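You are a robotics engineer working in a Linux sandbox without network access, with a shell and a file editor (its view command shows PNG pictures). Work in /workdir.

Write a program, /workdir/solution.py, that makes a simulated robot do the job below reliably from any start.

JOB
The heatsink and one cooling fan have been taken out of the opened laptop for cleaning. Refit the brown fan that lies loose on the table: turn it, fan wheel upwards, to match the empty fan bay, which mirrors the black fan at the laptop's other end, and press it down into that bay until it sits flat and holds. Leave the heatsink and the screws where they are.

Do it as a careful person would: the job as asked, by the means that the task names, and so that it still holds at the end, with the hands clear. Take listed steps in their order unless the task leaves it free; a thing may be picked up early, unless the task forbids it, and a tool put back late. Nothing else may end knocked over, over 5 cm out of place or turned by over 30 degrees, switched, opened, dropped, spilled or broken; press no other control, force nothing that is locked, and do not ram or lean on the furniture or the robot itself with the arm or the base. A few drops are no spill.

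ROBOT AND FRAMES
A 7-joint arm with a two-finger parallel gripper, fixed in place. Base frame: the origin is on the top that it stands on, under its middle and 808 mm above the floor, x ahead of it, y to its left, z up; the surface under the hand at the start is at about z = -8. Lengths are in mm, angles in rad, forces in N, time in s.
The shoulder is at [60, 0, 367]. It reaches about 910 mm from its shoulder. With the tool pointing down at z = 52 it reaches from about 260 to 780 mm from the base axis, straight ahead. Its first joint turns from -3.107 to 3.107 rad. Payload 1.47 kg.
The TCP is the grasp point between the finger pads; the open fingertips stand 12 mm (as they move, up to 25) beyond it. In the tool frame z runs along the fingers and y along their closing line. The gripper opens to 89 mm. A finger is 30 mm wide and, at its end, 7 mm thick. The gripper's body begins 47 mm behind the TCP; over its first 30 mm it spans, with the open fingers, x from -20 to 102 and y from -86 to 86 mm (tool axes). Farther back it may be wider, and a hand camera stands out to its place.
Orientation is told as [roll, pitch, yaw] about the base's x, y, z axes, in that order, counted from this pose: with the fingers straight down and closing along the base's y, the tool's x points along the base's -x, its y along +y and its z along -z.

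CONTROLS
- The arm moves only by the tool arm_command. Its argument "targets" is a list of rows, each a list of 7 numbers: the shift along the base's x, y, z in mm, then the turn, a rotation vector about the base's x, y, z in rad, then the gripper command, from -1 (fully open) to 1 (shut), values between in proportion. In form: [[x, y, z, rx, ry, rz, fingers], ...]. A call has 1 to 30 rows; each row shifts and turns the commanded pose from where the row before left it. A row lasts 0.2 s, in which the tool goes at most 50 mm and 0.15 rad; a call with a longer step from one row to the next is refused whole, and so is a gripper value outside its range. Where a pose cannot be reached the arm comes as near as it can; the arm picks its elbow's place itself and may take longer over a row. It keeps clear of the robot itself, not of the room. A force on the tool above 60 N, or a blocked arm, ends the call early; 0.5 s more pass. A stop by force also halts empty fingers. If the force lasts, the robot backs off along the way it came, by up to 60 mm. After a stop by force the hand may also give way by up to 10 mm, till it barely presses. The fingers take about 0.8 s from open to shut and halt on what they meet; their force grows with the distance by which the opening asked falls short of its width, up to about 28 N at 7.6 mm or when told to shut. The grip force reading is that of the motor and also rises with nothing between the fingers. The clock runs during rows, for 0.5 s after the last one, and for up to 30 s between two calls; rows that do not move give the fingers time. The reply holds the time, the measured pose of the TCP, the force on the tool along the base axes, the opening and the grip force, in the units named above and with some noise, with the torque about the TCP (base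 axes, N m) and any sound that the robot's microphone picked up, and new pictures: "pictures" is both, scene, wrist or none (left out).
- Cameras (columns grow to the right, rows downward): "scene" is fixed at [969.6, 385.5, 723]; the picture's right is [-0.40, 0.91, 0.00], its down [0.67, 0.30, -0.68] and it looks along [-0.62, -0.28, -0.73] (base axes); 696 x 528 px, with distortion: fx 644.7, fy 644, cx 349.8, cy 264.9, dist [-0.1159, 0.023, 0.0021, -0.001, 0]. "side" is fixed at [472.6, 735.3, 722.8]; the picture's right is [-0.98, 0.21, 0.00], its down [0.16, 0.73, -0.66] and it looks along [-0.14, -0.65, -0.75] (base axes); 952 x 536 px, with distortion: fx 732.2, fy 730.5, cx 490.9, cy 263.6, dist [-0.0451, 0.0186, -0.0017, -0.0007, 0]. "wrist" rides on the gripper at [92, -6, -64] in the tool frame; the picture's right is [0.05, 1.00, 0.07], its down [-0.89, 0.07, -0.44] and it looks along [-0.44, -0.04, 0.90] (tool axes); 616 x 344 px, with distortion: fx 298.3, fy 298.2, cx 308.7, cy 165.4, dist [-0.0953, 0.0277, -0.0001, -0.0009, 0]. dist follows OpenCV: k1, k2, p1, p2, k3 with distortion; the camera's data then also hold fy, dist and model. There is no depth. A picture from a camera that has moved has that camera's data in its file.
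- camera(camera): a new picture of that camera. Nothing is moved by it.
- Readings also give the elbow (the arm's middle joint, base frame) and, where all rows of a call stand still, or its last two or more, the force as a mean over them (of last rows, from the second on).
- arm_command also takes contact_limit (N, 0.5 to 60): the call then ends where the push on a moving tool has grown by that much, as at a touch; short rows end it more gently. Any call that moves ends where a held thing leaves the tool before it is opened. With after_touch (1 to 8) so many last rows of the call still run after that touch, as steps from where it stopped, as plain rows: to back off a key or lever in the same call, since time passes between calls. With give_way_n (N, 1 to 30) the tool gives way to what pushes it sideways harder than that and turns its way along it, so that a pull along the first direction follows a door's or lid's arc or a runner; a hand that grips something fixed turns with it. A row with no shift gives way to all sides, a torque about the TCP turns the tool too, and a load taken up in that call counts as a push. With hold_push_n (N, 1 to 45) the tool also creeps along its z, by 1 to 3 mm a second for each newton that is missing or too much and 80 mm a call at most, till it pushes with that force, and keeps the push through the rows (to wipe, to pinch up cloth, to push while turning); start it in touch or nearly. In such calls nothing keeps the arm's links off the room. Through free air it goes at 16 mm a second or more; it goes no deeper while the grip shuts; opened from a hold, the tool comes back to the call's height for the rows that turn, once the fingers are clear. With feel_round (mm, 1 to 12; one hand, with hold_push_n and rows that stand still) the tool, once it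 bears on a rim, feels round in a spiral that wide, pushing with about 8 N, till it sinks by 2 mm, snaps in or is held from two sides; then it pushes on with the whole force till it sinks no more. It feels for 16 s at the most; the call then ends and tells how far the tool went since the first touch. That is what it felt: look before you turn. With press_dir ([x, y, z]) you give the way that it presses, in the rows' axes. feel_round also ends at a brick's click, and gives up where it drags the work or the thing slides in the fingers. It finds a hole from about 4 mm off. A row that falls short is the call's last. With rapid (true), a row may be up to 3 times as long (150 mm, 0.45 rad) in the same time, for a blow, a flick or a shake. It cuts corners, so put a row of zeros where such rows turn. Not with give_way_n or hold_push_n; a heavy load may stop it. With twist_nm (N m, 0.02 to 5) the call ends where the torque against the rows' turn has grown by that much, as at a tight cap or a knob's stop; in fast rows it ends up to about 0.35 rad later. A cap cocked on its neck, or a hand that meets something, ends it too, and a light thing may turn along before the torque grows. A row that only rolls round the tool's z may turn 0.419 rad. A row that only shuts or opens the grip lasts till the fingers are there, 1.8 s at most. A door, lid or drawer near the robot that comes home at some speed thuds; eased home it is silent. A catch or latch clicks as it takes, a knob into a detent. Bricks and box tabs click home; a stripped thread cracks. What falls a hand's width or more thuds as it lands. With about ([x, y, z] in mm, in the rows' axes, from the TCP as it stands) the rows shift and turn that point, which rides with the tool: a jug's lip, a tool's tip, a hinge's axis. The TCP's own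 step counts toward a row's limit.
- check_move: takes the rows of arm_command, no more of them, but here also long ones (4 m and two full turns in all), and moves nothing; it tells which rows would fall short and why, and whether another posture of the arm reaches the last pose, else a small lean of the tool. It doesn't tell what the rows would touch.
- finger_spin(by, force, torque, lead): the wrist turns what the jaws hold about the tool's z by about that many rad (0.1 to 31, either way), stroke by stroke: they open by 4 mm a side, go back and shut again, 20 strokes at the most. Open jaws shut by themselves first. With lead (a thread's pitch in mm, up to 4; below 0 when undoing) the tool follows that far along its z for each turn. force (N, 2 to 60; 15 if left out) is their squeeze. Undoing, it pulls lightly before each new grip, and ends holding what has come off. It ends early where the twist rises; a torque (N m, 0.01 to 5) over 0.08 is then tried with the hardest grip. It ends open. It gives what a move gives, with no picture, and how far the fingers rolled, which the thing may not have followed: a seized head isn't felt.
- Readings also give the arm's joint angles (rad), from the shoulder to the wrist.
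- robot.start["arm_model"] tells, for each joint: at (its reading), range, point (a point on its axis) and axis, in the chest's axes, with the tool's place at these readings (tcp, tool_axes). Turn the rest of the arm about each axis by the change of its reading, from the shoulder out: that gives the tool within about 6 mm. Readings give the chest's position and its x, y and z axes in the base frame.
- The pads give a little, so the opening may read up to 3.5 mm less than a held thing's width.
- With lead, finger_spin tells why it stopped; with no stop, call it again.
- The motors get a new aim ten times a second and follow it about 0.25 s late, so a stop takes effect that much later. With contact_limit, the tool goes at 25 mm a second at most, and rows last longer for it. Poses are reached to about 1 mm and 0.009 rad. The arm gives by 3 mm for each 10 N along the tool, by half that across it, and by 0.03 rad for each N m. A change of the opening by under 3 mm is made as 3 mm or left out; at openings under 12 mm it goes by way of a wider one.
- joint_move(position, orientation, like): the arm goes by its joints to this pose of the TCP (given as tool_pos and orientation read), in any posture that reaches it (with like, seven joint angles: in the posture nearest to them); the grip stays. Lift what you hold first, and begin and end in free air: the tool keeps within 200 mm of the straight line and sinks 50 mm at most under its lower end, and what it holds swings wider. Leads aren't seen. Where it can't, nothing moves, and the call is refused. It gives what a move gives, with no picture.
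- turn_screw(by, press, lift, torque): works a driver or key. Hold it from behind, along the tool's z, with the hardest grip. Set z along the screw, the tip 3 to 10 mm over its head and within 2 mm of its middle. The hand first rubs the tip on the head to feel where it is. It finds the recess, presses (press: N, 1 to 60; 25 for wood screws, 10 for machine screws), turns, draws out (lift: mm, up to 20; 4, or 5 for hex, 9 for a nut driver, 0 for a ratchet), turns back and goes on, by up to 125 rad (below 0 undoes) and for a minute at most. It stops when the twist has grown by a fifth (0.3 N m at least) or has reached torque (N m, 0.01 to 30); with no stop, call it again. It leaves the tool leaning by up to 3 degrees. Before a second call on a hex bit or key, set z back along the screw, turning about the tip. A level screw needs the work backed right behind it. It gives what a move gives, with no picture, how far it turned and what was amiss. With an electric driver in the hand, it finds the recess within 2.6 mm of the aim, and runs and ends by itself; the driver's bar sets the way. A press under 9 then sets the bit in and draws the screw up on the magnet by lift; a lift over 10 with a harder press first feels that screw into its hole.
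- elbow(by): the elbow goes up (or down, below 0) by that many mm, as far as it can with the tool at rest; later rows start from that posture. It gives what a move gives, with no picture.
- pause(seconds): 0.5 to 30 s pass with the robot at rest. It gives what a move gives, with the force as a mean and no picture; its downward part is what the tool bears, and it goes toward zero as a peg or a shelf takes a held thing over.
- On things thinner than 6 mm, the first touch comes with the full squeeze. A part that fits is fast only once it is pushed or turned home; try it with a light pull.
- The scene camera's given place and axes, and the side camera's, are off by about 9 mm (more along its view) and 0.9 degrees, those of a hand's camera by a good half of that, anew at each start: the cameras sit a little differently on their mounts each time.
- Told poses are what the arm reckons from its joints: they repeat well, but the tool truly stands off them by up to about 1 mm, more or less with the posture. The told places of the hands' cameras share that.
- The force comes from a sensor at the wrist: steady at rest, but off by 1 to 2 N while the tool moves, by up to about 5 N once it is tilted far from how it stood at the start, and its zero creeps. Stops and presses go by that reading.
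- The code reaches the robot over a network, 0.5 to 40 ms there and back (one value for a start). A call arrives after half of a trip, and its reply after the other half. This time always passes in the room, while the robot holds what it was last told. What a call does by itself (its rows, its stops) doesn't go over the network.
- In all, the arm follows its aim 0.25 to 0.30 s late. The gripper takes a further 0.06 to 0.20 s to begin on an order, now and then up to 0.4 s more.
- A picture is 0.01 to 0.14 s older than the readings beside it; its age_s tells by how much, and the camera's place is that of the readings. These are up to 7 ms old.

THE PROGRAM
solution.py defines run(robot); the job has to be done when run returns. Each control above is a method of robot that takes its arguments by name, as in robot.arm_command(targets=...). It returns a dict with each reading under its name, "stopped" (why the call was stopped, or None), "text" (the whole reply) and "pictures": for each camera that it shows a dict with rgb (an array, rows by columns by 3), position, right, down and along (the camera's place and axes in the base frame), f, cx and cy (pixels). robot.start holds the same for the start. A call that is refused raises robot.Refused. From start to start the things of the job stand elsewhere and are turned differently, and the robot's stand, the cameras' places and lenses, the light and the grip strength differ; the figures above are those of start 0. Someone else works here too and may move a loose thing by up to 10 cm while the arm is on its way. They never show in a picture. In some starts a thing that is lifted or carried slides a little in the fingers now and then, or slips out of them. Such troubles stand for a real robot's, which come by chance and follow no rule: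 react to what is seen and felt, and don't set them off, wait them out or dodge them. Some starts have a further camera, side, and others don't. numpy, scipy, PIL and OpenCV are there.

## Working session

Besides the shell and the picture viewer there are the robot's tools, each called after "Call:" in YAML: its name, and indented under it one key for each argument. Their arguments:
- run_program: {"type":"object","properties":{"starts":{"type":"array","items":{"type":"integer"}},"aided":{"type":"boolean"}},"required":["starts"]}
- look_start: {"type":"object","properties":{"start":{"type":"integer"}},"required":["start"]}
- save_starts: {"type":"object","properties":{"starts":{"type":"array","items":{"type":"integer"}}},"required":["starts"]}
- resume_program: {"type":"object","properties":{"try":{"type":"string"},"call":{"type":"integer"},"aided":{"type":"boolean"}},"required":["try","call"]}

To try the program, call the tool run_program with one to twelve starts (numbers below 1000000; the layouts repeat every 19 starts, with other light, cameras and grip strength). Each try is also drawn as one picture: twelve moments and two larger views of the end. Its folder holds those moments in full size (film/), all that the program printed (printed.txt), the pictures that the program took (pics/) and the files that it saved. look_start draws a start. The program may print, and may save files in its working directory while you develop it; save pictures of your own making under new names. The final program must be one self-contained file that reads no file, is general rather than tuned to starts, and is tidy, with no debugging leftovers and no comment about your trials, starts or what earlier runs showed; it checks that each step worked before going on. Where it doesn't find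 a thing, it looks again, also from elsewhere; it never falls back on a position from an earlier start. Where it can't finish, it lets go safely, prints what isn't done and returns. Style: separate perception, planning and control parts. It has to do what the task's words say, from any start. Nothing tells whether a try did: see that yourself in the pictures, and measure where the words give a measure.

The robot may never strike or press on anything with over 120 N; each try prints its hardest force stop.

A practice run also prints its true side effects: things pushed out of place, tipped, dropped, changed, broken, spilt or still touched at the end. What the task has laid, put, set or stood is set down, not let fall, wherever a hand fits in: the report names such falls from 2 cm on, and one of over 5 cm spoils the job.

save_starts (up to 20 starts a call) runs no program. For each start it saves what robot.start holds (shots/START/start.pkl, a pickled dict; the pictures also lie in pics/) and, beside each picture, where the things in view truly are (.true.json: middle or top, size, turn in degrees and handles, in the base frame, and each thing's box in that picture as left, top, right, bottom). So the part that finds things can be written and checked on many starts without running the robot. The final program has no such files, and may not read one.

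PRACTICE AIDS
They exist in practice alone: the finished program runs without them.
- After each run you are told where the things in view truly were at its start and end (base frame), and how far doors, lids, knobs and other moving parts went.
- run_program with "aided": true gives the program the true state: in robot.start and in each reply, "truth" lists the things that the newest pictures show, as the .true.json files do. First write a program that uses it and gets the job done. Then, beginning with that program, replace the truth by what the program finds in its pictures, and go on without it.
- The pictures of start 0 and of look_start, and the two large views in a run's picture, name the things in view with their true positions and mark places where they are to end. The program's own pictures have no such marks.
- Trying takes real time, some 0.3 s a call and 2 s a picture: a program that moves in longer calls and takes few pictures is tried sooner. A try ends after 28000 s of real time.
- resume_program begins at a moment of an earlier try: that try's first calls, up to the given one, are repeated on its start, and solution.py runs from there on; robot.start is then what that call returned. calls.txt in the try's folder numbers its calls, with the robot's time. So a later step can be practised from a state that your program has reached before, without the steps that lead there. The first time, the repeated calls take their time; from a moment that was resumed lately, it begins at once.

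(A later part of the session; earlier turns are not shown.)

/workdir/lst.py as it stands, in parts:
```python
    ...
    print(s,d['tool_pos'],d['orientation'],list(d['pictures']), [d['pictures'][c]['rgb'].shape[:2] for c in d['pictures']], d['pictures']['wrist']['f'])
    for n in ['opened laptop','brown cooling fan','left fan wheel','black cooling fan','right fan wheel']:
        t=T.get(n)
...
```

View /workdir/pics/m_scene0.png

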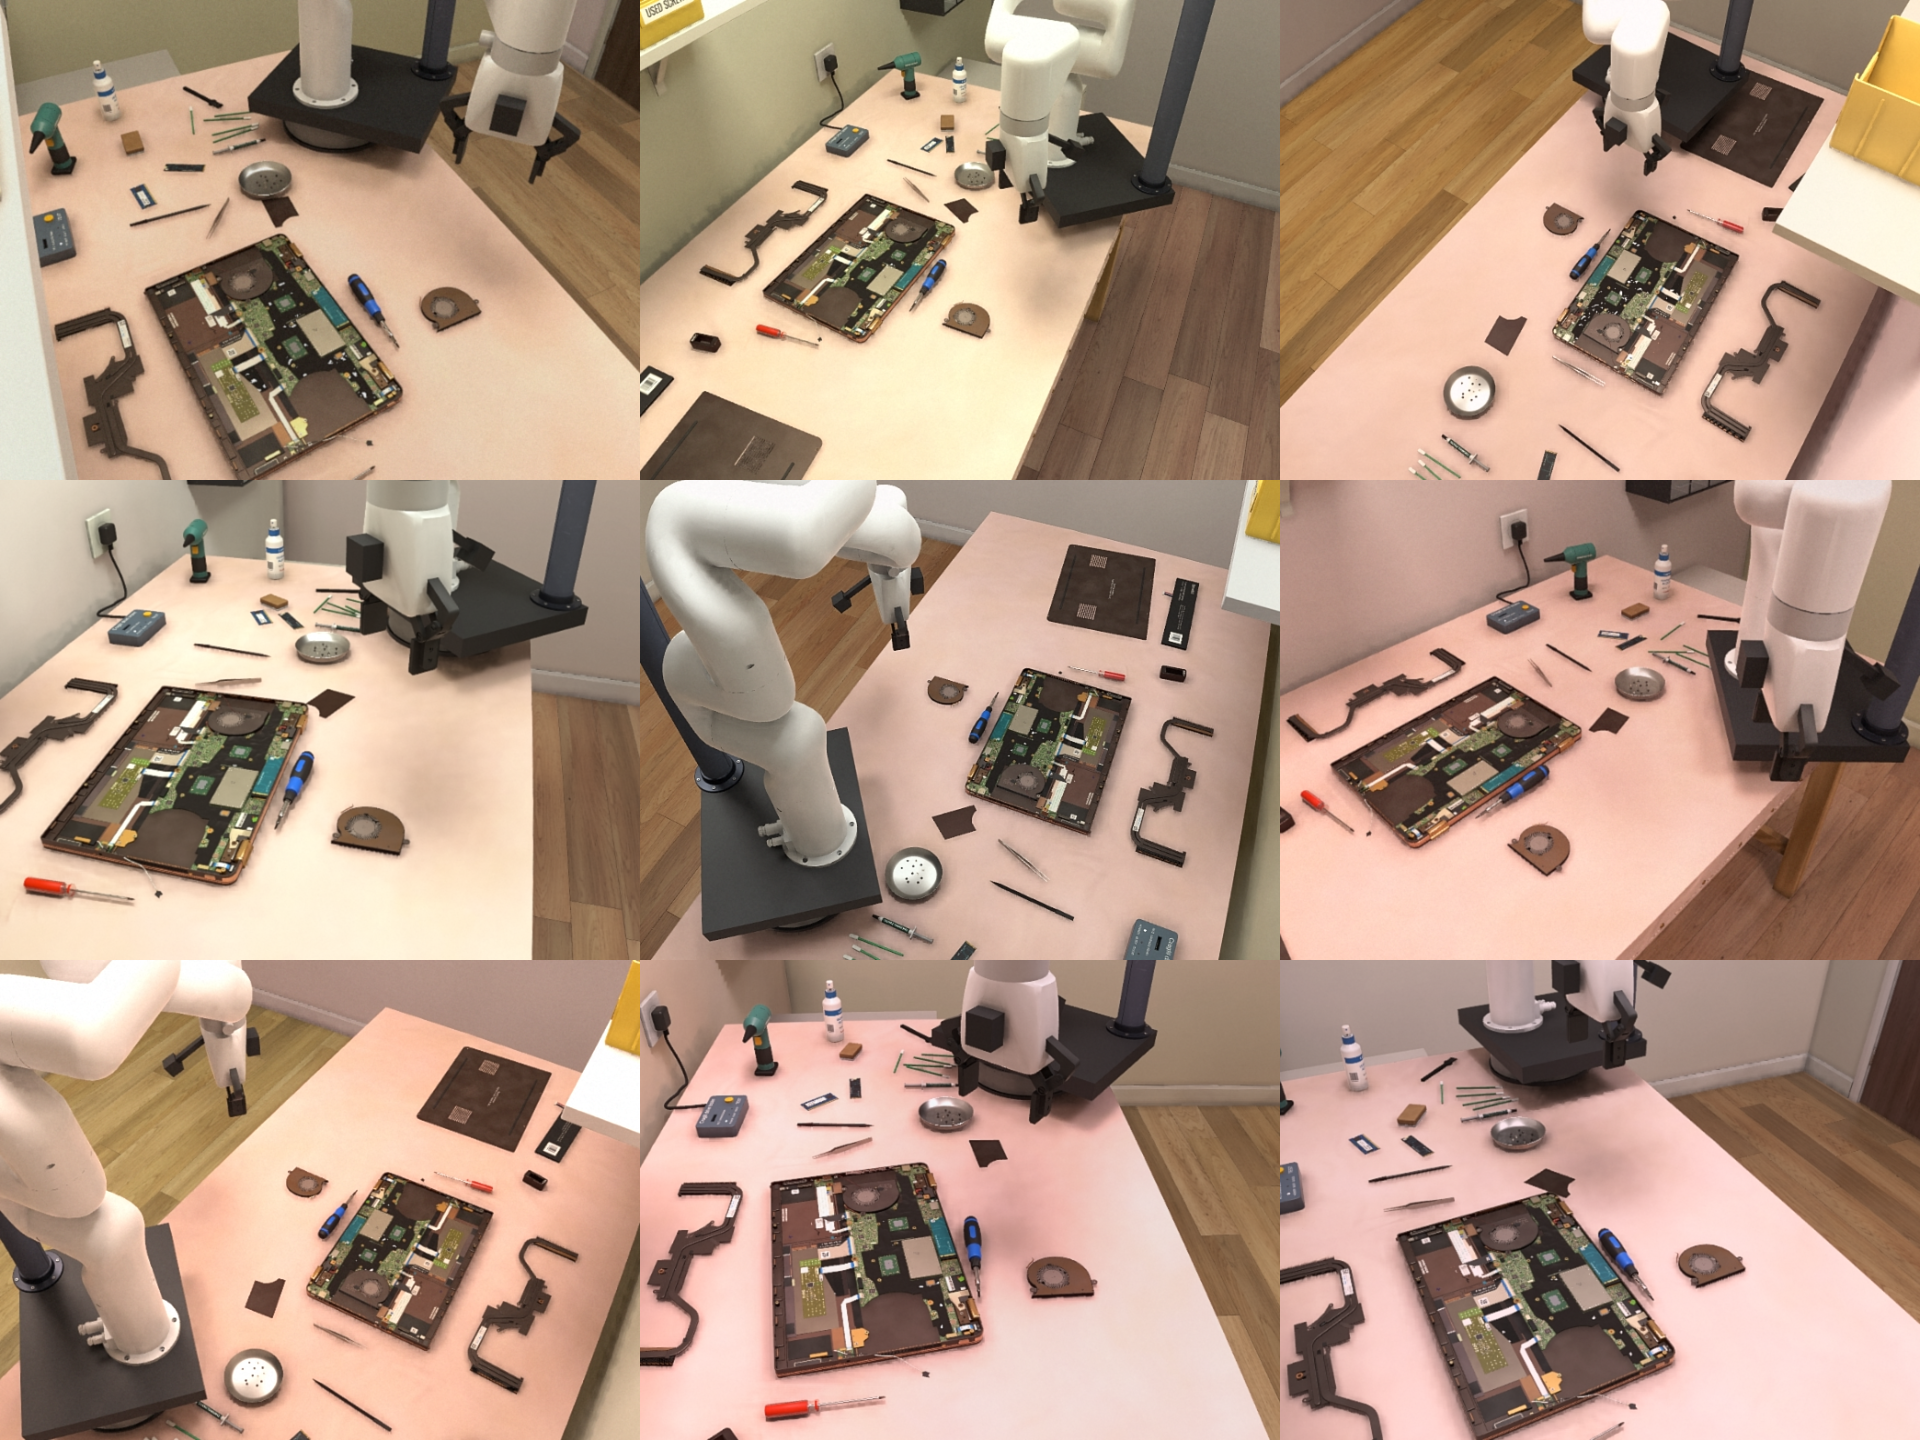

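View /workdir/pics/m_wrist0.png

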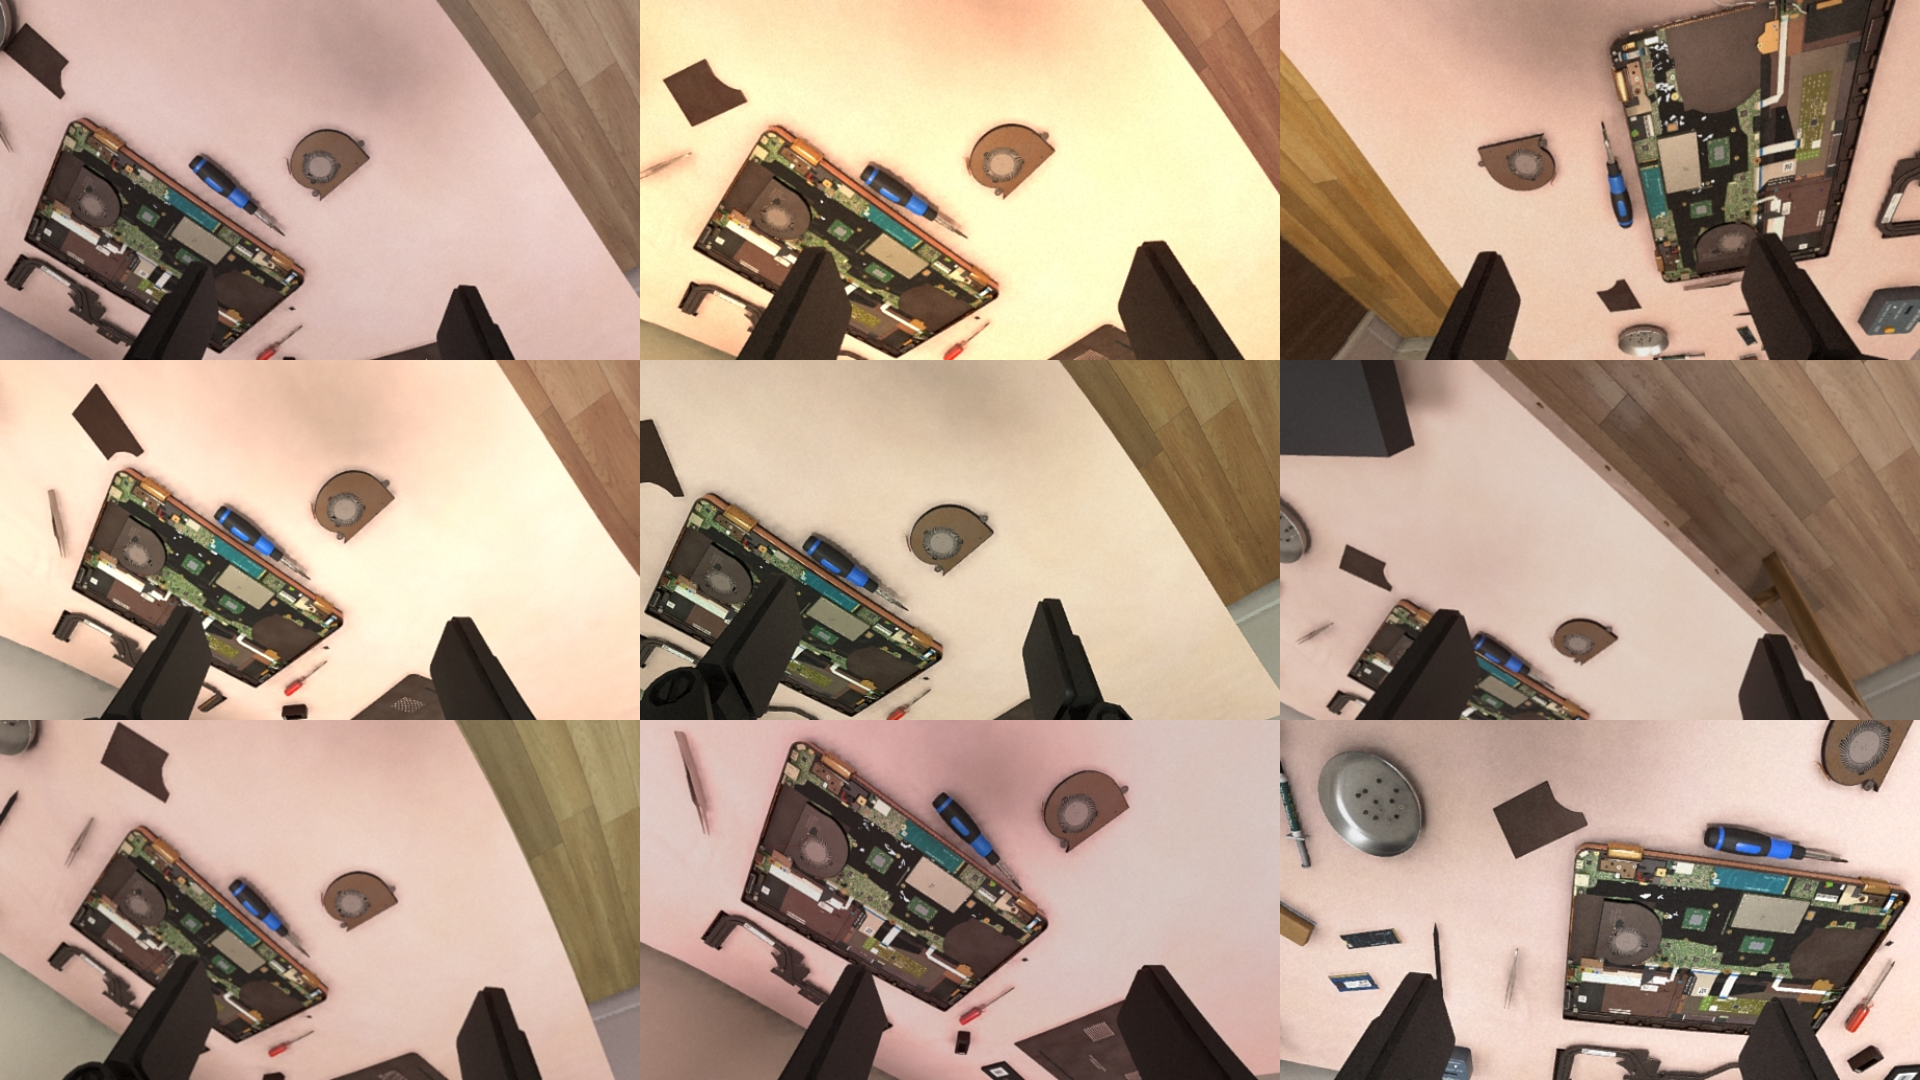

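View /workdir/pics/m_scene1.png

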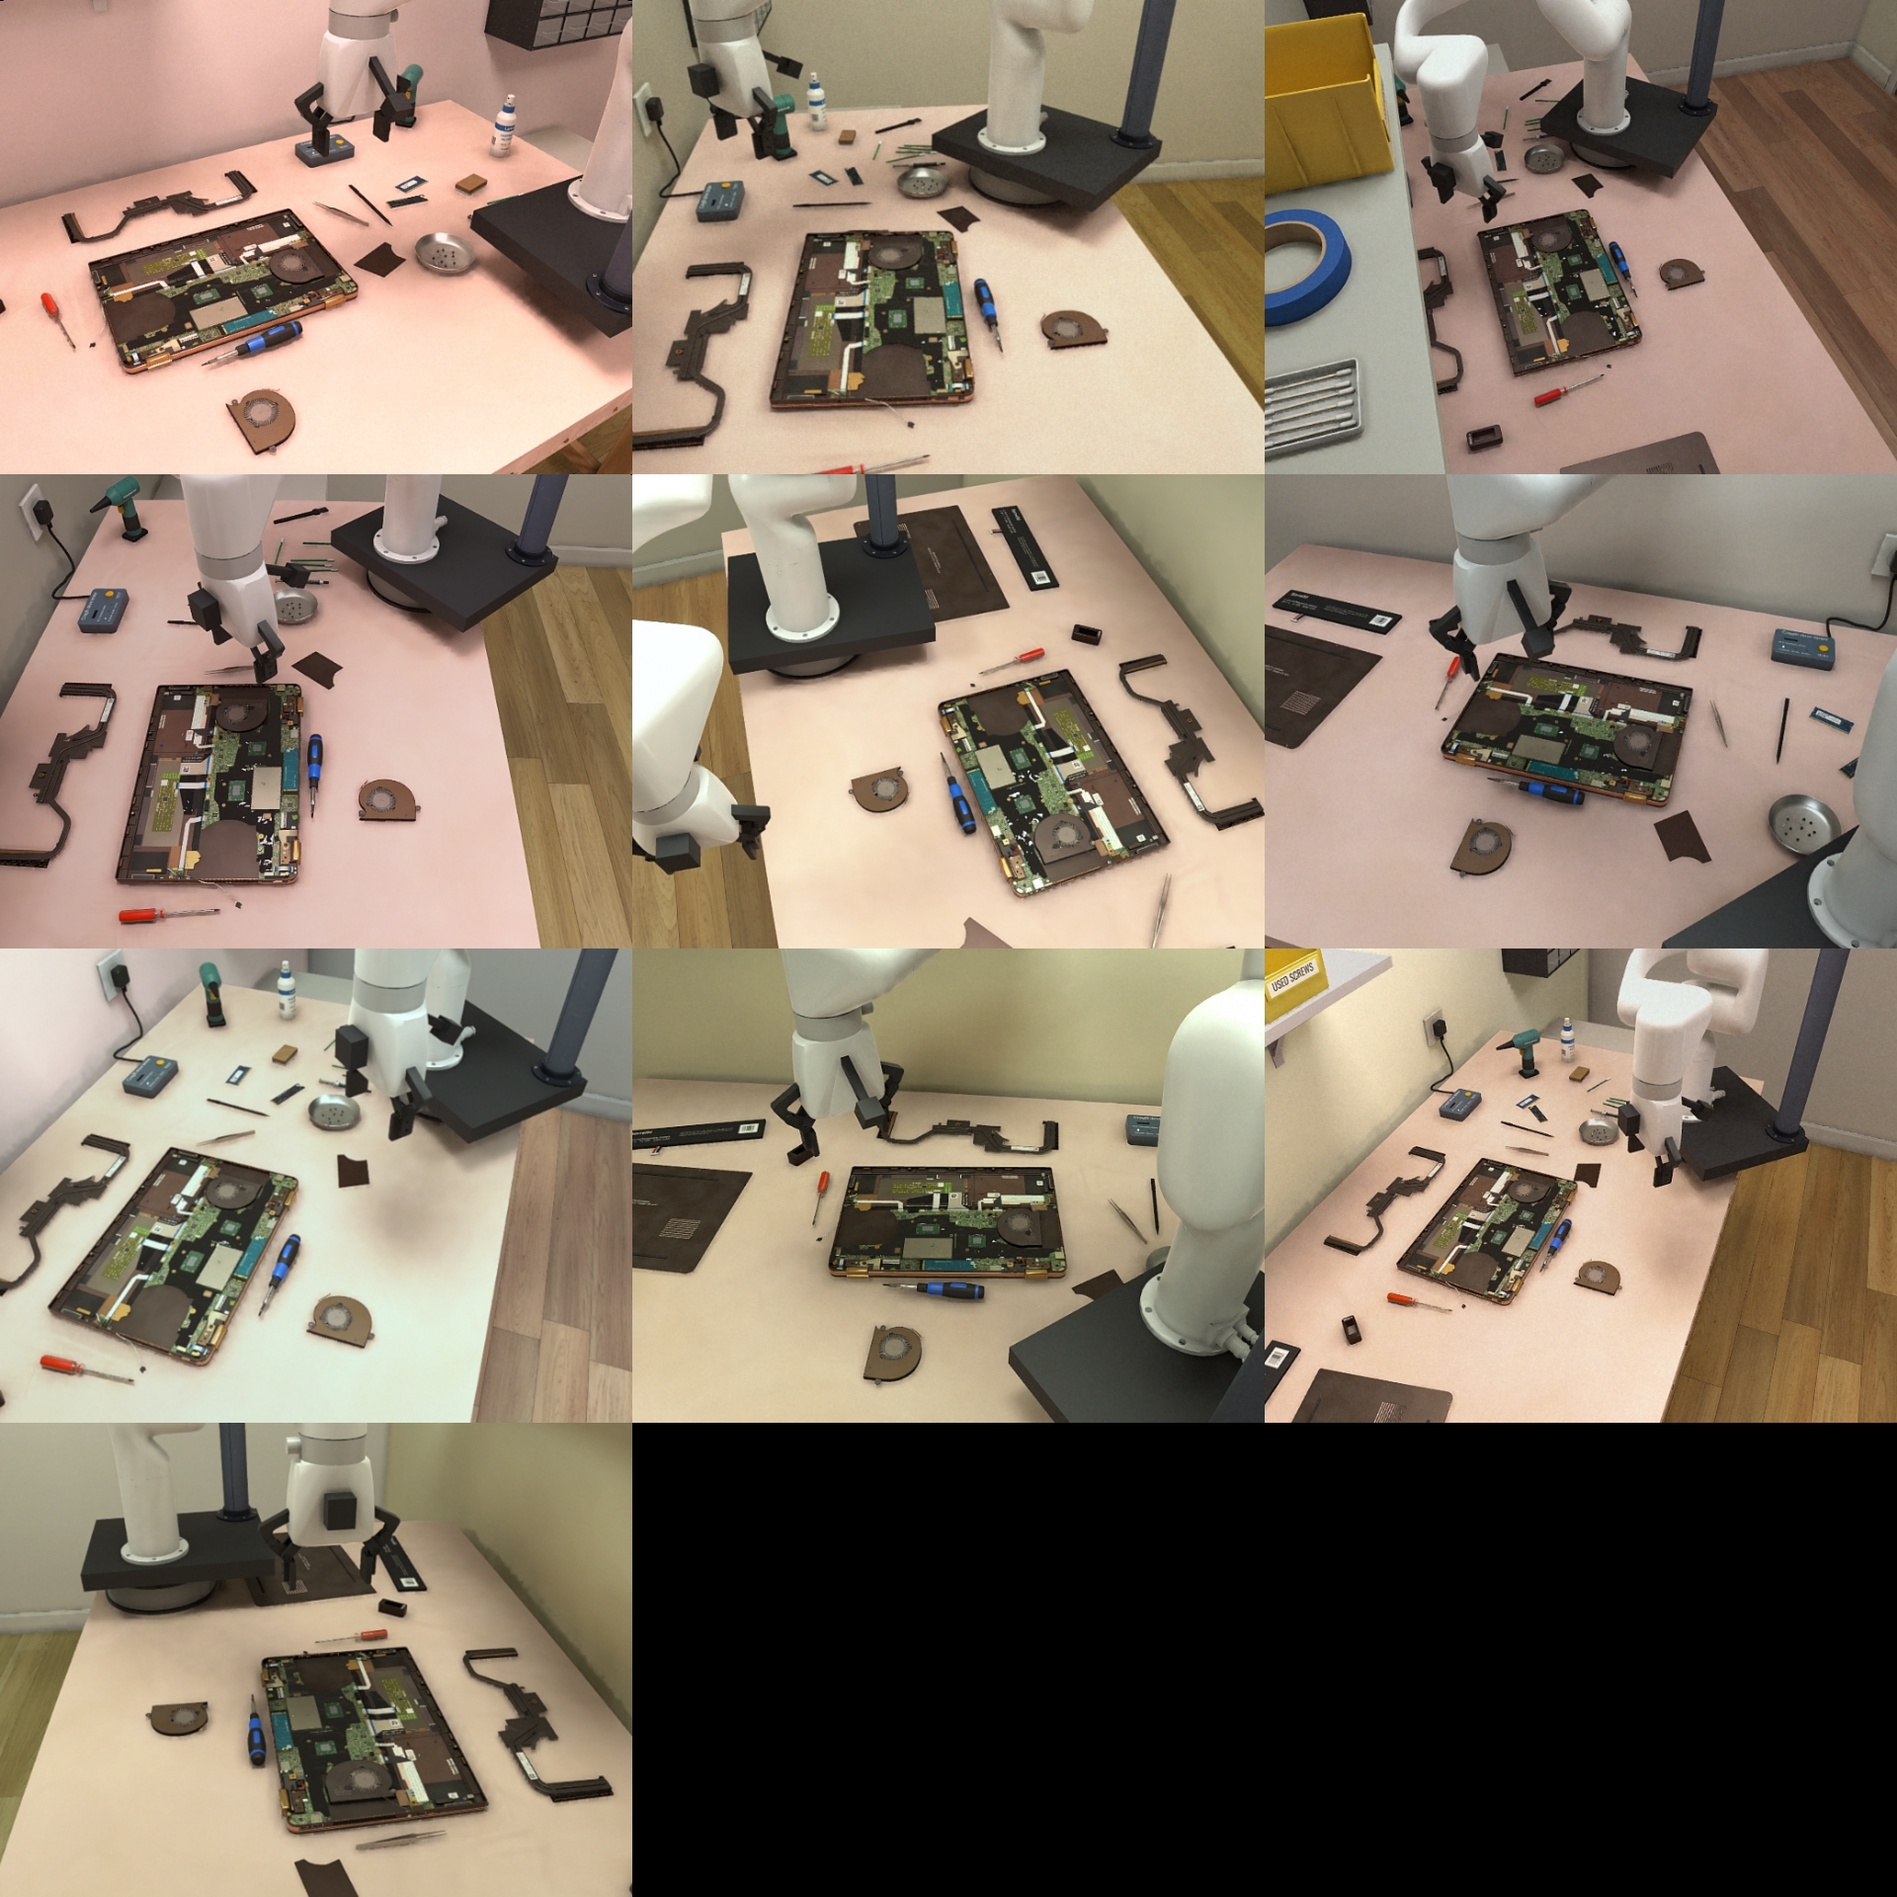

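```bash
cd /workdir && mkdir -p dev && cat > dev/base.py <<'E'
import numpy as np, pickle
from scipy.spatial.transform import Rotation as Rot
R0=np.diag([-1.,1,-1])
def rz(a): return Rot.from_euler('z',a).as_matrix()
class A:
    def __init__(s,robot):
        s.r=robot; s.last=robot.start; s.g=-1.; s.log=[]; s.T={}
        s.note(robot.start)
    def note(s,r):
        tr=r.get('truth')
        if tr:
            if isinstance(tr,dict): tr=tr.get('things',tr)
            for t in tr: s.T[t['name']]=t
    @property
    def p(s): return np.array(s.last['tool_pos'])
    @property
    def R(s): return Rot.from_euler('xyz',s.last['orientation'])
    def cmd(s,rows,**k):
        r=s.r.arm_command(targets=[[float(x) for x in row] for row in rows],**k); s.last=r; s.note(r); return r
    def go(s,p,yaw=None,pitch=0,step=40,g=None,**k):
        if g is not None: s.g=g
        d=np.array(p)-s.p
        w=np.zeros(3) if yaw is None else (Rot.from_euler('xyz',[0,pitch,yaw])*s.R.inv()).as_rotvec()
        n=int(max(1,np.ceil(np.linalg.norm(d)/step),np.ceil(np.linalg.norm(w)/0.14)))
        return s.cmd([[*(d/n),*(w/n),s.g]]*n,**k)
    def shot(s,tag,cam='wrist'):
        r=s.r.camera(camera=cam); s.note(r)
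        s.log.append(dict(tag=tag,pic=r['pictures'][cam],pos=s.last['tool_pos'],ori=s.last['orientation'],opening=s.last['opening'],T=dict(s.T)))
        return r
    def save(s): pickle.dump(s.log,open('log.pkl','wb'))
def wrap(a): return (a+np.pi)%(2*np.pi)-np.pi
E
cat dev/base.py > solution.py; cat >> solution.py <<'E'
def run(robot):
    a=A(robot)
    print(type(robot.start['truth']))
    L=a.T['opened laptop']; F=a.T['brown cooling fan']
    Lc=np.array(L['centre']); Ly=np.radians(L['yaw']); Fc=np.array(F['centre'])
    def view(pt,yaw,h,tag,off=35):
        p=np.array(pt)+rz(yaw)@[off,0,h]
        r=a.go(p,yaw); print(tag,p.round(1),r['text'].replace('\n',' | '))
        r=a.shot(tag)
    y0=wrap(Ly+np.pi/2)
    view(Fc,y0,120,'fan',15); view(Fc,y0,50,'fan',45); view(Fc,y0,30,'fan',60); view(Fc,y0+1.57,40,'fan',55); view(Fc,y0+1.57,40,'fan',0)
    a.go(a.p+[0,0,80])
    bay=Lc+rz(Ly)@[-125,-20,0]
    view(bay,y0,120,'bay',15); view(bay,y0,50,'bay',45); view(bay,y0,35,'bay',60); view(bay,y0+1.57,40,'bay',55); view(bay,y0+1.57,40,'bay',0)
    bf=Lc+rz(Ly)@[107,-25,0]
    view(bf,y0+1.57,40,'black',55)
    view(Lc,y0+1.57,150,'lap',20)
    print(a.r.camera(camera='scene')['text'])
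    a.save()
E
```

```text
(no output)
```

Call:
run_program:
  starts: [0]
  aided: true

```text
start 0: the program ran to its end; ended at 24 s after 26 calls; force stops 0; side effects: none; picture: runs/002_start0/film.png
truly, at the start (base frame, mm): opened laptop middle [564.0, 119.0, 3.0], turned -126.0 degrees; brown cooling fan middle [392.0, 349.0, -5.0], turned -132.0 degrees; left fan wheel middle [402.0, 343.0, -5.0], turned to 0.0 degrees (shut 0.0, open 360.0); blue precision screwdriver middle [453.0, 247.0, 2.0], turned -42.0 degrees; teal ssd middle [474.0, 181.0, 4.0], turned -126.0 degrees; memory shield middle [523.0, 188.0, 4.0], turned -126.0 degrees; laptop power button middle [594.0, 321.0, 4.0], slid to -0.0 (shut 0.0, open 1.0); white antenna lead middle [659.0, 293.0, -4.0], turned to 0.0 degrees (shut 0.0, open 150.0); laptop lid middle [565.0, 118.0, -5.0], turned to -0.0 degrees (shut 0.0, open 135.0); black cooling fan middle [481.0, 47.0, 3.0], turned -126.0 degrees; keyboard connector latch middle [569.0, 98.0, 3.0], turned to -0.0 degrees (shut 0.0, open 90.0); audio board ribbon cable middle [635.0, 170.0, 1.0], turned to -0.0 degrees (shut 0.0, open 50.0); right fan wheel middle [483.0, 37.0, 3.0], turned to -0.0 degrees (shut 0.0, open 360.0); plastic pry card middle [301.0, 15.0, -8.0], turned -141.0 degrees; red antenna lead middle [467.0, 16.0, 7.0], turned to -0.0 degrees (shut 0.0, open 150.0); touchpad ribbon cable middle [610.0, 115.0, 1.0], turned to -0.0 degrees (shut 0.0, open 50.0)
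truly, at the end (base frame, mm): opened laptop middle [564.0, 119.0, 3.0], turned -126.0 degrees; touchpad connector latch middle [591.0, 129.0, 3.0], turned to -0.0 degrees (shut 0.0, open 90.0); keyboard connector latch middle [569.0, 98.0, 3.0], turned to -0.0 degrees (shut 0.0, open 90.0); touchpad ribbon cable middle [610.0, 115.0, 1.0], turned to -0.0 degrees (shut 0.0, open 50.0); laptop lid middle [565.0, 118.0, -5.0], turned to -0.0 degrees (shut 0.0, open 135.0); keyboard ribbon cable middle [588.0, 84.0, 1.0], turned to -0.0 degrees (shut 0.0, open 50.0); backlight connector latch middle [554.0, 77.0, 3.0], turned to -0.0 degrees (shut 0.0, open 90.0); audio board connector latch middle [625.0, 175.0, 3.0], turned to -0.0 degrees (shut 0.0, open 90.0); memory shield middle [523.0, 188.0, 4.0], turned -126.0 degrees; backlight ribbon cable middle [563.0, 71.0, 1.0], turned to -0.0 degrees (shut 0.0, open 50.0); sensor connector latch middle [548.0, 69.0, 3.0], turned to -0.0 degrees (shut 0.0, open 90.0); audio board ribbon cable middle [635.0, 170.0, 1.0], turned to -0.0 degrees (shut 0.0, open 50.0); sensor ribbon cable middle [557.0, 62.0, 1.0], turned to -0.0 degrees (shut 0.0, open 50.0); right fan screw middle [513.0, 62.0, 4.0], turned -126.0 degrees; usb board connector latch middle [530.0, 46.0, 3.0], turned to -0.0 degrees (shut 0.0, open 90.0); usb board ribbon cable middle [543.0, 35.0, 1.0], turned to -0.0 degrees (shut 0.0, open 50.0)
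truly, parts that move: left fan wheel turns from 0 (shut) to 360 (open) degrees: 0 at the start, 0 to 0 on the way, 0 at the end; laptop power button slides from 0 (shut) to 1 (open) mm: -0 at the start, -0 to -0 on the way, -0 at the end; white antenna lead turns from 0 (shut) to 150 (open) degrees: 0 at the start, 0 to 0 on the way, 0 at the end; laptop lid turns from 0 (shut) to 135 (open) degrees: -0 at the start, -0 to -0 on the way, -0 at the end; keyboard connector latch turns from 0 (shut) to 90 (open) degrees: -0 at the start, -0 to -0 on the way, -0 at the end; audio board ribbon cable turns from 0 (shut) to 50 (open) degrees: -0 at the start, -0 to -0 on the way, -0 at the end; right fan wheel turns from 0 (shut) to 360 (open) degrees: -0 at the start, -0 to -0 on the way, -0 at the end; red antenna lead turns from 0 (shut) to 150 (open) degrees: -0 at the start, -0 to -0 on the way, -0 at the end
 0.0, 0.0], [0.0, 1.0, 0.0], [0.0, 0.0, 1.0]]
bay [669.8 196.6  38. ] clock: 15.3 | tool_pos: [669.5, 197.2, 38.3] | orientation: [0.003, 0.002, -0.628] | ft_force: [0.0, 0.0, -0.1] | moment: [0.0, 0.01, 0.0] | opening: 88.7 | gripper_force: 0.0 | joint angles: [0.208, 1.0, 0.138, 1.396, -0.164, 0.756, -2.11] | elbow: [327.2, 63.9, 481.9] | joints allow a turn about the tool's z of: [5.76, -1.222] | chest position: [-0.2, -0.0, 367.1] | chest axes: [[1.0, 0.0, 0.0], [0.0, 1.0, 0.0], [0.0, 0.0, 1.0]]
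bay [653.7 276.4  43. ] clock: 19.1 | tool_pos: [653.9, 275.5, 43.0] | orientation: [0.002, 0.0, 0.885] | ft_force: [0.2, 0.0, 0.1] | moment: [0.0, 0.02, 0.0] | opening: 88.7 | gripper_force: 0.0 | joint angles: [-0.253, 1.632, 1.433, 1.218, -1.578, 1.419, -3.056] | elbow: [356.0, -23.1, 342.1] | out of reach, approached as far as the arm can: row 12 (row 12: joint 7 at its end (1 is at the shoulder); short by 3.0 mm and 0.052 rad) | joints allow a turn about the tool's z of: [6.109, 0.0] | chest position: [-0.2, -0.0, 367.1] | chest axes: [[1.0, 0.0, 0.0], [0.0, 1.0, 0.0], [0.0, 0.0, 1.0]]
bay [621.3 231.9  43. ] clock: 20.9 | tool_pos: [622.2, 229.8, 42.5] | orientation: [-0.002, 0.0, 0.939] | ft_force: [0.1, -0.1, 0.1] | moment: [0.01, 0.02, 0.0] | opening: 88.7 | gripper_force: 0.1 | joint angles: [-0.471, 1.609, 1.408, 1.501, -1.599, 1.405, -3.044] | elbow: [343.9, -85.9, 346.9] | joints allow a turn about the tool's z of: [6.109, 0.0] | chest position: [-0.2, -0.0, 367.1] | chest axes: [[1.0, 0.0, 0.0], [0.0, 1.0, 0.0], [0.0, 0.0, 1.0]]
black [513.2  91.6  43. ] clock: 22.5 | tool_pos: [512.8, 92.4, 43.0] | orientation: [-0.002, -0.003, 0.943] | ft_force: [0.7, -0.3, 0.1] | moment: [0.03, 0.12, 0.01] | opening: 88.7 | gripper_force: 0.1 | joint angles: [-1.061, 1.534, 1.349, 2.128, -1.658, 1.36, -3.012] | elbow: [248.0, -231.1, 367.0] | joints allow a turn about the tool's z of: [6.109, 0.0] | chest position: [-0.2, -0.0, 367.1] | chest axes: [[1.0, 0.0, 0.0], [0.0, 1.0, 0.0], [0.0, 0.0, 1.0]]
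lap [575.8 135.2 153. ] clock: 23.9 | tool_pos: [576.0, 135.0, 153.3] | orientation: [0.002, 0.0, 0.941] | ft_force: [0.0, -0.2, -0.2] | moment: [0.03, -0.01, 0.0] | opening: 88.7 | gripper_force: 0.0 | joint angles: [-0.843, 1.497, 1.606, 1.868, -1.491, 1.581, -3.056] | elbow: [293.7, -182.9, 390.1] | joints allow a turn about the tool's z of: [6.109, 0.0] | chest position: [-0.2, -0.0, 367.1] | chest axes: [[1.0, 0.0, 0.0], [0.0, 1.0, 0.0], [0.0, 0.0, 1.0]]
taken
```

```bash
cd /workdir && ls runs/002_start0 runs/002_start0/pics; cut -c1-330 runs/002_start0/printed.txt | head -9; python3 -c "
import pickle,cv2,numpy as np
L=pickle.load(open('runs/002_start0/log.pkl','rb'))
ims=[l['pic']['rgb'][...,::-1] for l in L]
cv2.imwrite('pics/a.png',np.vstack([np.hstack(ims[i:i+3]) for i in range(0,12,3)]))
for k,v in L[-1]['T'].items(): print({a:b for a,b in v.items() if a not in('box','shut_open')})
"
```

```text
runs/002_start0:
calls.txt
film
film.png
log.pkl
pics
printed.txt
solution.py

runs/002_start0/pics:
000_scene.json
000_scene.png
000_side.json
000_side.png
000_wrist.json
000_wrist.png
002_wrist.json
002_wrist.png
004_wrist.json
004_wrist.png
006_wrist.json
006_wrist.png
009_wrist.json
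009_wrist.png
011_wrist.json
011_wrist.png
015_wrist.json
015_wrist.png
017_wrist.json
017_wrist.png
019_wrist.json
019_wrist.png
022_wrist.json
022_wrist.png
024_wrist.json
024_wrist.png
026_wrist.json
026_wrist.png
028_wrist.json
028_wrist.png
029_scene.json
029_scene.png
<class 'list'>
fan [404.1 340.2 115. ] clock: 1.6 | tool_pos: [404.3, 340.7, 115.0] | orientation: [-0.007, 0.0, -0.632] | ft_force: [-0.1, 0.0, 0.2] | moment: [0.01, -0.01, 0.0] | opening: 88.7 | gripper_force: 0.1 | joint angles: [0.771, 0.414, 0.009, 2.182, -0.009, 0.553, -1.723] | elbow: [177.8, 116.0, 614.2] | joints allow a turn about th
fan [428.4 322.5  45. ] clock: 2.8 | tool_pos: [426.9, 321.7, 44.1] | orientation: [0.007, 0.004, -0.628] | ft_force: [0.3, -0.1, 0.1] | moment: [0.02, 0.04, 0.01] | opening: 88.7 | gripper_force: 0.1 | joint angles: [0.728, 0.604, -0.007, 2.15, 0.023, 0.382, -1.812] | elbow: [217.1, 139.1, 578.1] | joints allow a turn about the
fan [440.5 313.7  25. ] clock: 3.6 | tool_pos: [441.7, 314.8, 25.8] | orientation: [0.004, -0.005, -0.628] | ft_force: [-0.6, -0.1, 0.2] | moment: [0.02, -0.09, 0.01] | opening: 88.7 | gripper_force: 0.0 | joint angles: [0.703, 0.668, -0.012, 2.108, 0.01, 0.361, -1.829] | elbow: [230.0, 144.0, 565.0] | joints allow a turn about 
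fan [424.4 393.5  35. ] clock: 6.6 | tool_pos: [424.3, 393.7, 35.8] | orientation: [-0.005, 0.002, 0.944] | ft_force: [-0.1, 0.0, 0.1] | moment: [0.01, -0.01, 0.0] | opening: 88.7 | gripper_force: 0.0 | joint angles: [0.483, 0.771, 0.339, 1.915, -0.482, 0.536, -2.932] | elbow: [264.0, 126.9, 543.1] | joints allow a turn about th
fan [392. 349.  35.] clock: 7.6 | tool_pos: [391.9, 348.9, 34.7] | orientation: [-0.002, -0.004, 0.937] | ft_force: [-0.2, 0.1, 0.0] | moment: [-0.01, -0.01, 0.0] | opening: 88.7 | gripper_force: 0.0 | joint angles: [0.393, 0.672, 0.372, 2.138, -0.579, 0.426, -2.855] | elbow: [256.8, 102.0, 565.9] | joints allow a turn about the
bay [633.4 223.1 123. ] clock: 13.2 | tool_pos: [632.4, 222.9, 123.8] | orientation: [0.0, 0.003, -0.621] | ft_force: [-0.1, 0.0, 0.0] | moment: [-0.01, -0.01, 0.0] | opening: 88.7 | gripper_force: 0.1 | joint angles: [0.244, 0.744, 0.155, 1.587, -0.14, 0.822, -2.065] | elbow: [287.9, 65.0, 547.0] | joints allow a turn about the
bay [657.7 205.4  53. ] clock: 14.3 | tool_pos: [657.4, 205.0, 51.9] | orientation: [-0.002, -0.005, -0.628] | ft_force: [0.0, 0.0, -0.2] | moment: [-0.01, 0.01, 0.0] | opening: 88.7 | gripper_force: 0.0 | joint angles: [0.227, 0.941, 0.134, 1.463, -0.168, 0.747, -2.084] | elbow: [319.0, 66.9, 497.9] | joints allow a turn about 
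bay [669.8 196.6  38. ] clock: 15.3 | tool_pos: [669.5, 197.2, 38.3] | orientation: [0.003, 0.002, -0.628] | ft_force: [0.0, 0.0, -0.1] | moment: [0.0, 0.01, 0.0] | opening: 88.7 | gripper_force: 0.0 | joint angles: [0.208, 1.0, 0.138, 1.396, -0.164, 0.756, -2.11] | elbow: [327.2, 63.9, 481.9] | joints allow a turn about the too
{'name': 'opened laptop', 'centre': [564.0, 119.0, 3.0], 'size': [359.0, 253.0, 10.0], 'yaw': -126.0, 'tilt': 0, 'foot_top_z': [-2.0, 8.0]}
{'name': 'brown cooling fan', 'centre': [392.0, 349.0, -5.0], 'size': [71.0, 91.0, 6.0], 'yaw': -132.0, 'tilt': 0, 'foot_top_z': [-8.0, -2.0]}
{'name': 'left fan wheel', 'centre': [402.0, 343.0, -5.0], 'moves': 'turns', 'axis': [0.0, 0.0, 1.0], 'pivot': [402.0, 343.0, -6.0], 'now': 0.0}
{'name': 'blue precision screwdriver', 'centre': [453.0, 247.0, 2.0], 'size': [25.0, 21.0, 150.0], 'yaw': -42.0, 'tilt': 90, 'foot_top_z': [-8.0, 13.0]}
{'name': 'teal ssd', 'centre': [474.0, 181.0, 4.0], 'size': [80.0, 22.0, 2.0], 'yaw': -126.0, 'tilt': 0, 'foot_top_z': [3.0, 5.0]}
{'name': 'memory shield', 'centre': [523.0, 188.0, 4.0], 'size': [74.0, 43.0, 4.0], 'yaw': -126.0, 'tilt': 0, 'foot_top_z': [2.0, 6.0]}
{'name': 'laptop power button', 'centre': [594.0, 321.0, 4.0], 'moves': 'slides', 'axis': [-0.59, -0.8, 0.0], 'now': -0.0}
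{'name': 'white antenna lead', 'centre': [659.0, 293.0, -4.0], 'handles': [[656.0, 295.0, -6.0]], 'moves': 'turns', 'axis': [0.89, 0.45, 0.0], 'pivot': [680.0, 254.0, 7.0], 'now': 0.0}
{'name': 'laptop lid', 'centre': [565.0, 118.0, -5.0], 'handles': [[665.0, 44.0, -5.0]], 'moves': 'turns', 'axis': [0.59, 0.8, 0.0], 'pivot': [465.0, 192.0, -2.0], 'now': -0.0}
{'name': 'black cooling fan', 'centre': [481.0, 47.0, 3.0], 'size': [81.0, 86.0, 6.0], 'yaw': -126.0, 'tilt': 0, 'foot_top_z': [0.0, 6.0]}
{'name': 'keyboard connector latch', 'centre': [569.0, 98.0, 3.0], 'handles': [[570.0, 98.0, 4.0]], 'moves': 'turns', 'axis': [-0.59, -0.8, 0.0], 'pivot': [568.0, 99.0, 3.0], 'now': -0.0}
{'name': 'audio board ribbon cable', 'centre': [635.0, 170.0, 1.0], 'handles': [[630.0, 173.0, 3.0]], 'moves': 'turns', 'axis': [0.59, 0.8, 0.0], 'pivot': [644.0, 164.0, 1.0], 'now': -0.0}
{'name': 'right fan wheel', 'centre': [483.0, 37.0, 3.0], 'moves': 'turns', 'axis': [0.0, 0.0, -1.0], 'pivot': [483.0, 37.0, 3.0], 'now': -0.0}
{'name': 'plastic pry card', 'centre': [301.0, 15.0, -8.0], 'size': [77.0, 57.0, 1.0], 'yaw': -141.0, 'tilt': 0, 'foot_top_z': [-8.0, -7.0]}
{'name': 'red antenna lead', 'centre': [467.0, 16.0, 7.0], 'handles': [[470.0, 27.0, 7.0]], 'moves': 'turns', 'axis': [0.96, 0.28, 0.0], 'pivot': [480.0, -37.0, 8.0], 'now': -0.0}
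{'name': 'touchpad ribbon cable', 'centre': [610.0, 115.0, 1.0], 'handles': [[595.0, 125.0, 3.0]], 'moves': 'turns', 'axis': [0.59, 0.8, 0.0], 'pivot': [629.0, 100.0, 1.0], 'now': -0.0}
{'name': 'backlight ribbon cable', 'centre': [563.0, 71.0, 1.0], 'handles': [[558.0, 74.0, 3.0]], 'moves': 'turns', 'axis': [0.59, 0.8, 0.0], 'pivot': [573.0, 64.0, 1.0], 'now': -0.0}
{'name': 'keyboard ribbon cable', 'centre': [588.0, 84.0, 1.0], 'handles': [[574.0, 95.0, 3.0]], 'moves': 'turns', 'axis': [0.59, 0.8, 0.0], 'pivot': [607.0, 70.0, 1.0], 'now': -0.0}
{'name': 'sensor ribbon cable', 'centre': [557.0, 62.0, 1.0], 'handles': [[552.0, 66.0, 3.0]], 'moves': 'turns', 'axis': [0.59, 0.8, 0.0], 'pivot': [568.0, 54.0, 1.0], 'now': -0.0}
{'name': 'red screwdriver', 'centre': [736.0, 293.0, -1.0], 'size': [16.0, 14.0, 132.0], 'yaw': 55.0, 'tilt': 90, 'foot_top_z': [-8.0, 6.0]}
{'name': 'bit magnetiser', 'centre': [805.0, 312.0, 1.0], 'size': [23.0, 49.0, 18.0], 'yaw': -84.0, 'tilt': 0, 'foot_top_z': [-8.0, 9.0]}
{'name': 'usb board connector latch', 'centre': [530.0, 46.0, 3.0], 'handles': [[531.0, 45.0, 4.0]], 'moves': 'turns', 'axis': [-0.59, -0.8, 0.0], 'pivot': [528.0, 47.0, 3.0], 'now': -0.0}
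{'name': 'audio board connector latch', 'centre': [625.0, 175.0, 3.0], 'handles': [[626.0, 175.0, 4.0]], 'moves': 'turns', 'axis': [-0.59, -0.8, 0.0], 'pivot': [624.0, 176.0, 3.0], 'now': -0.0}
{'name': 'touchpad connector latch', 'centre': [591.0, 129.0, 3.0], 'handles': [[592.0, 128.0, 4.0]], 'moves': 'turns', 'axis': [-0.59, -0.8, 0.0], 'pivot': [590.0, 129.0, 3.0], 'now': -0.0}
{'name': 'backlight connector latch', 'centre': [554.0, 77.0, 3.0], 'handles': [[555.0, 77.0, 4.0]], 'moves': 'turns', 'axis': [-0.59, -0.8, 0.0], 'pivot': [553.0, 78.0, 3.0], 'now': -0.0}
{'name': 'sensor connector latch', 'centre': [548.0, 69.0, 3.0], 'handles': [[549.0, 68.0, 4.0]], 'moves': 'turns', 'axis': [-0.59, -0.8, 0.0], 'pivot': [547.0, 70.0, 3.0], 'now': -0.0}
{'name': 'usb board ribbon cable', 'centre': [543.0, 35.0, 1.0], 'handles': [[534.0, 43.0, 3.0]], 'moves': 'turns', 'axis': [0.59, 0.8, 0.0], 'pivot': [558.0, 17.0, 1.0], 'now': -0.0}
{'name': 'right fan screw', 'centre': [513.0, 62.0, 4.0], 'size': [4.0, 4.0, 4.0], 'yaw': -126.0, 'tilt': 0, 'foot_top_z': [2.0, 6.0]}
{'name': 'ssd screw', 'centre': [450.0, 149.0, 4.0], 'size': [4.0, 4.0, 4.0], 'yaw': -126.0, 'tilt': 0, 'foot_top_z': [2.0, 6.0]}
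```

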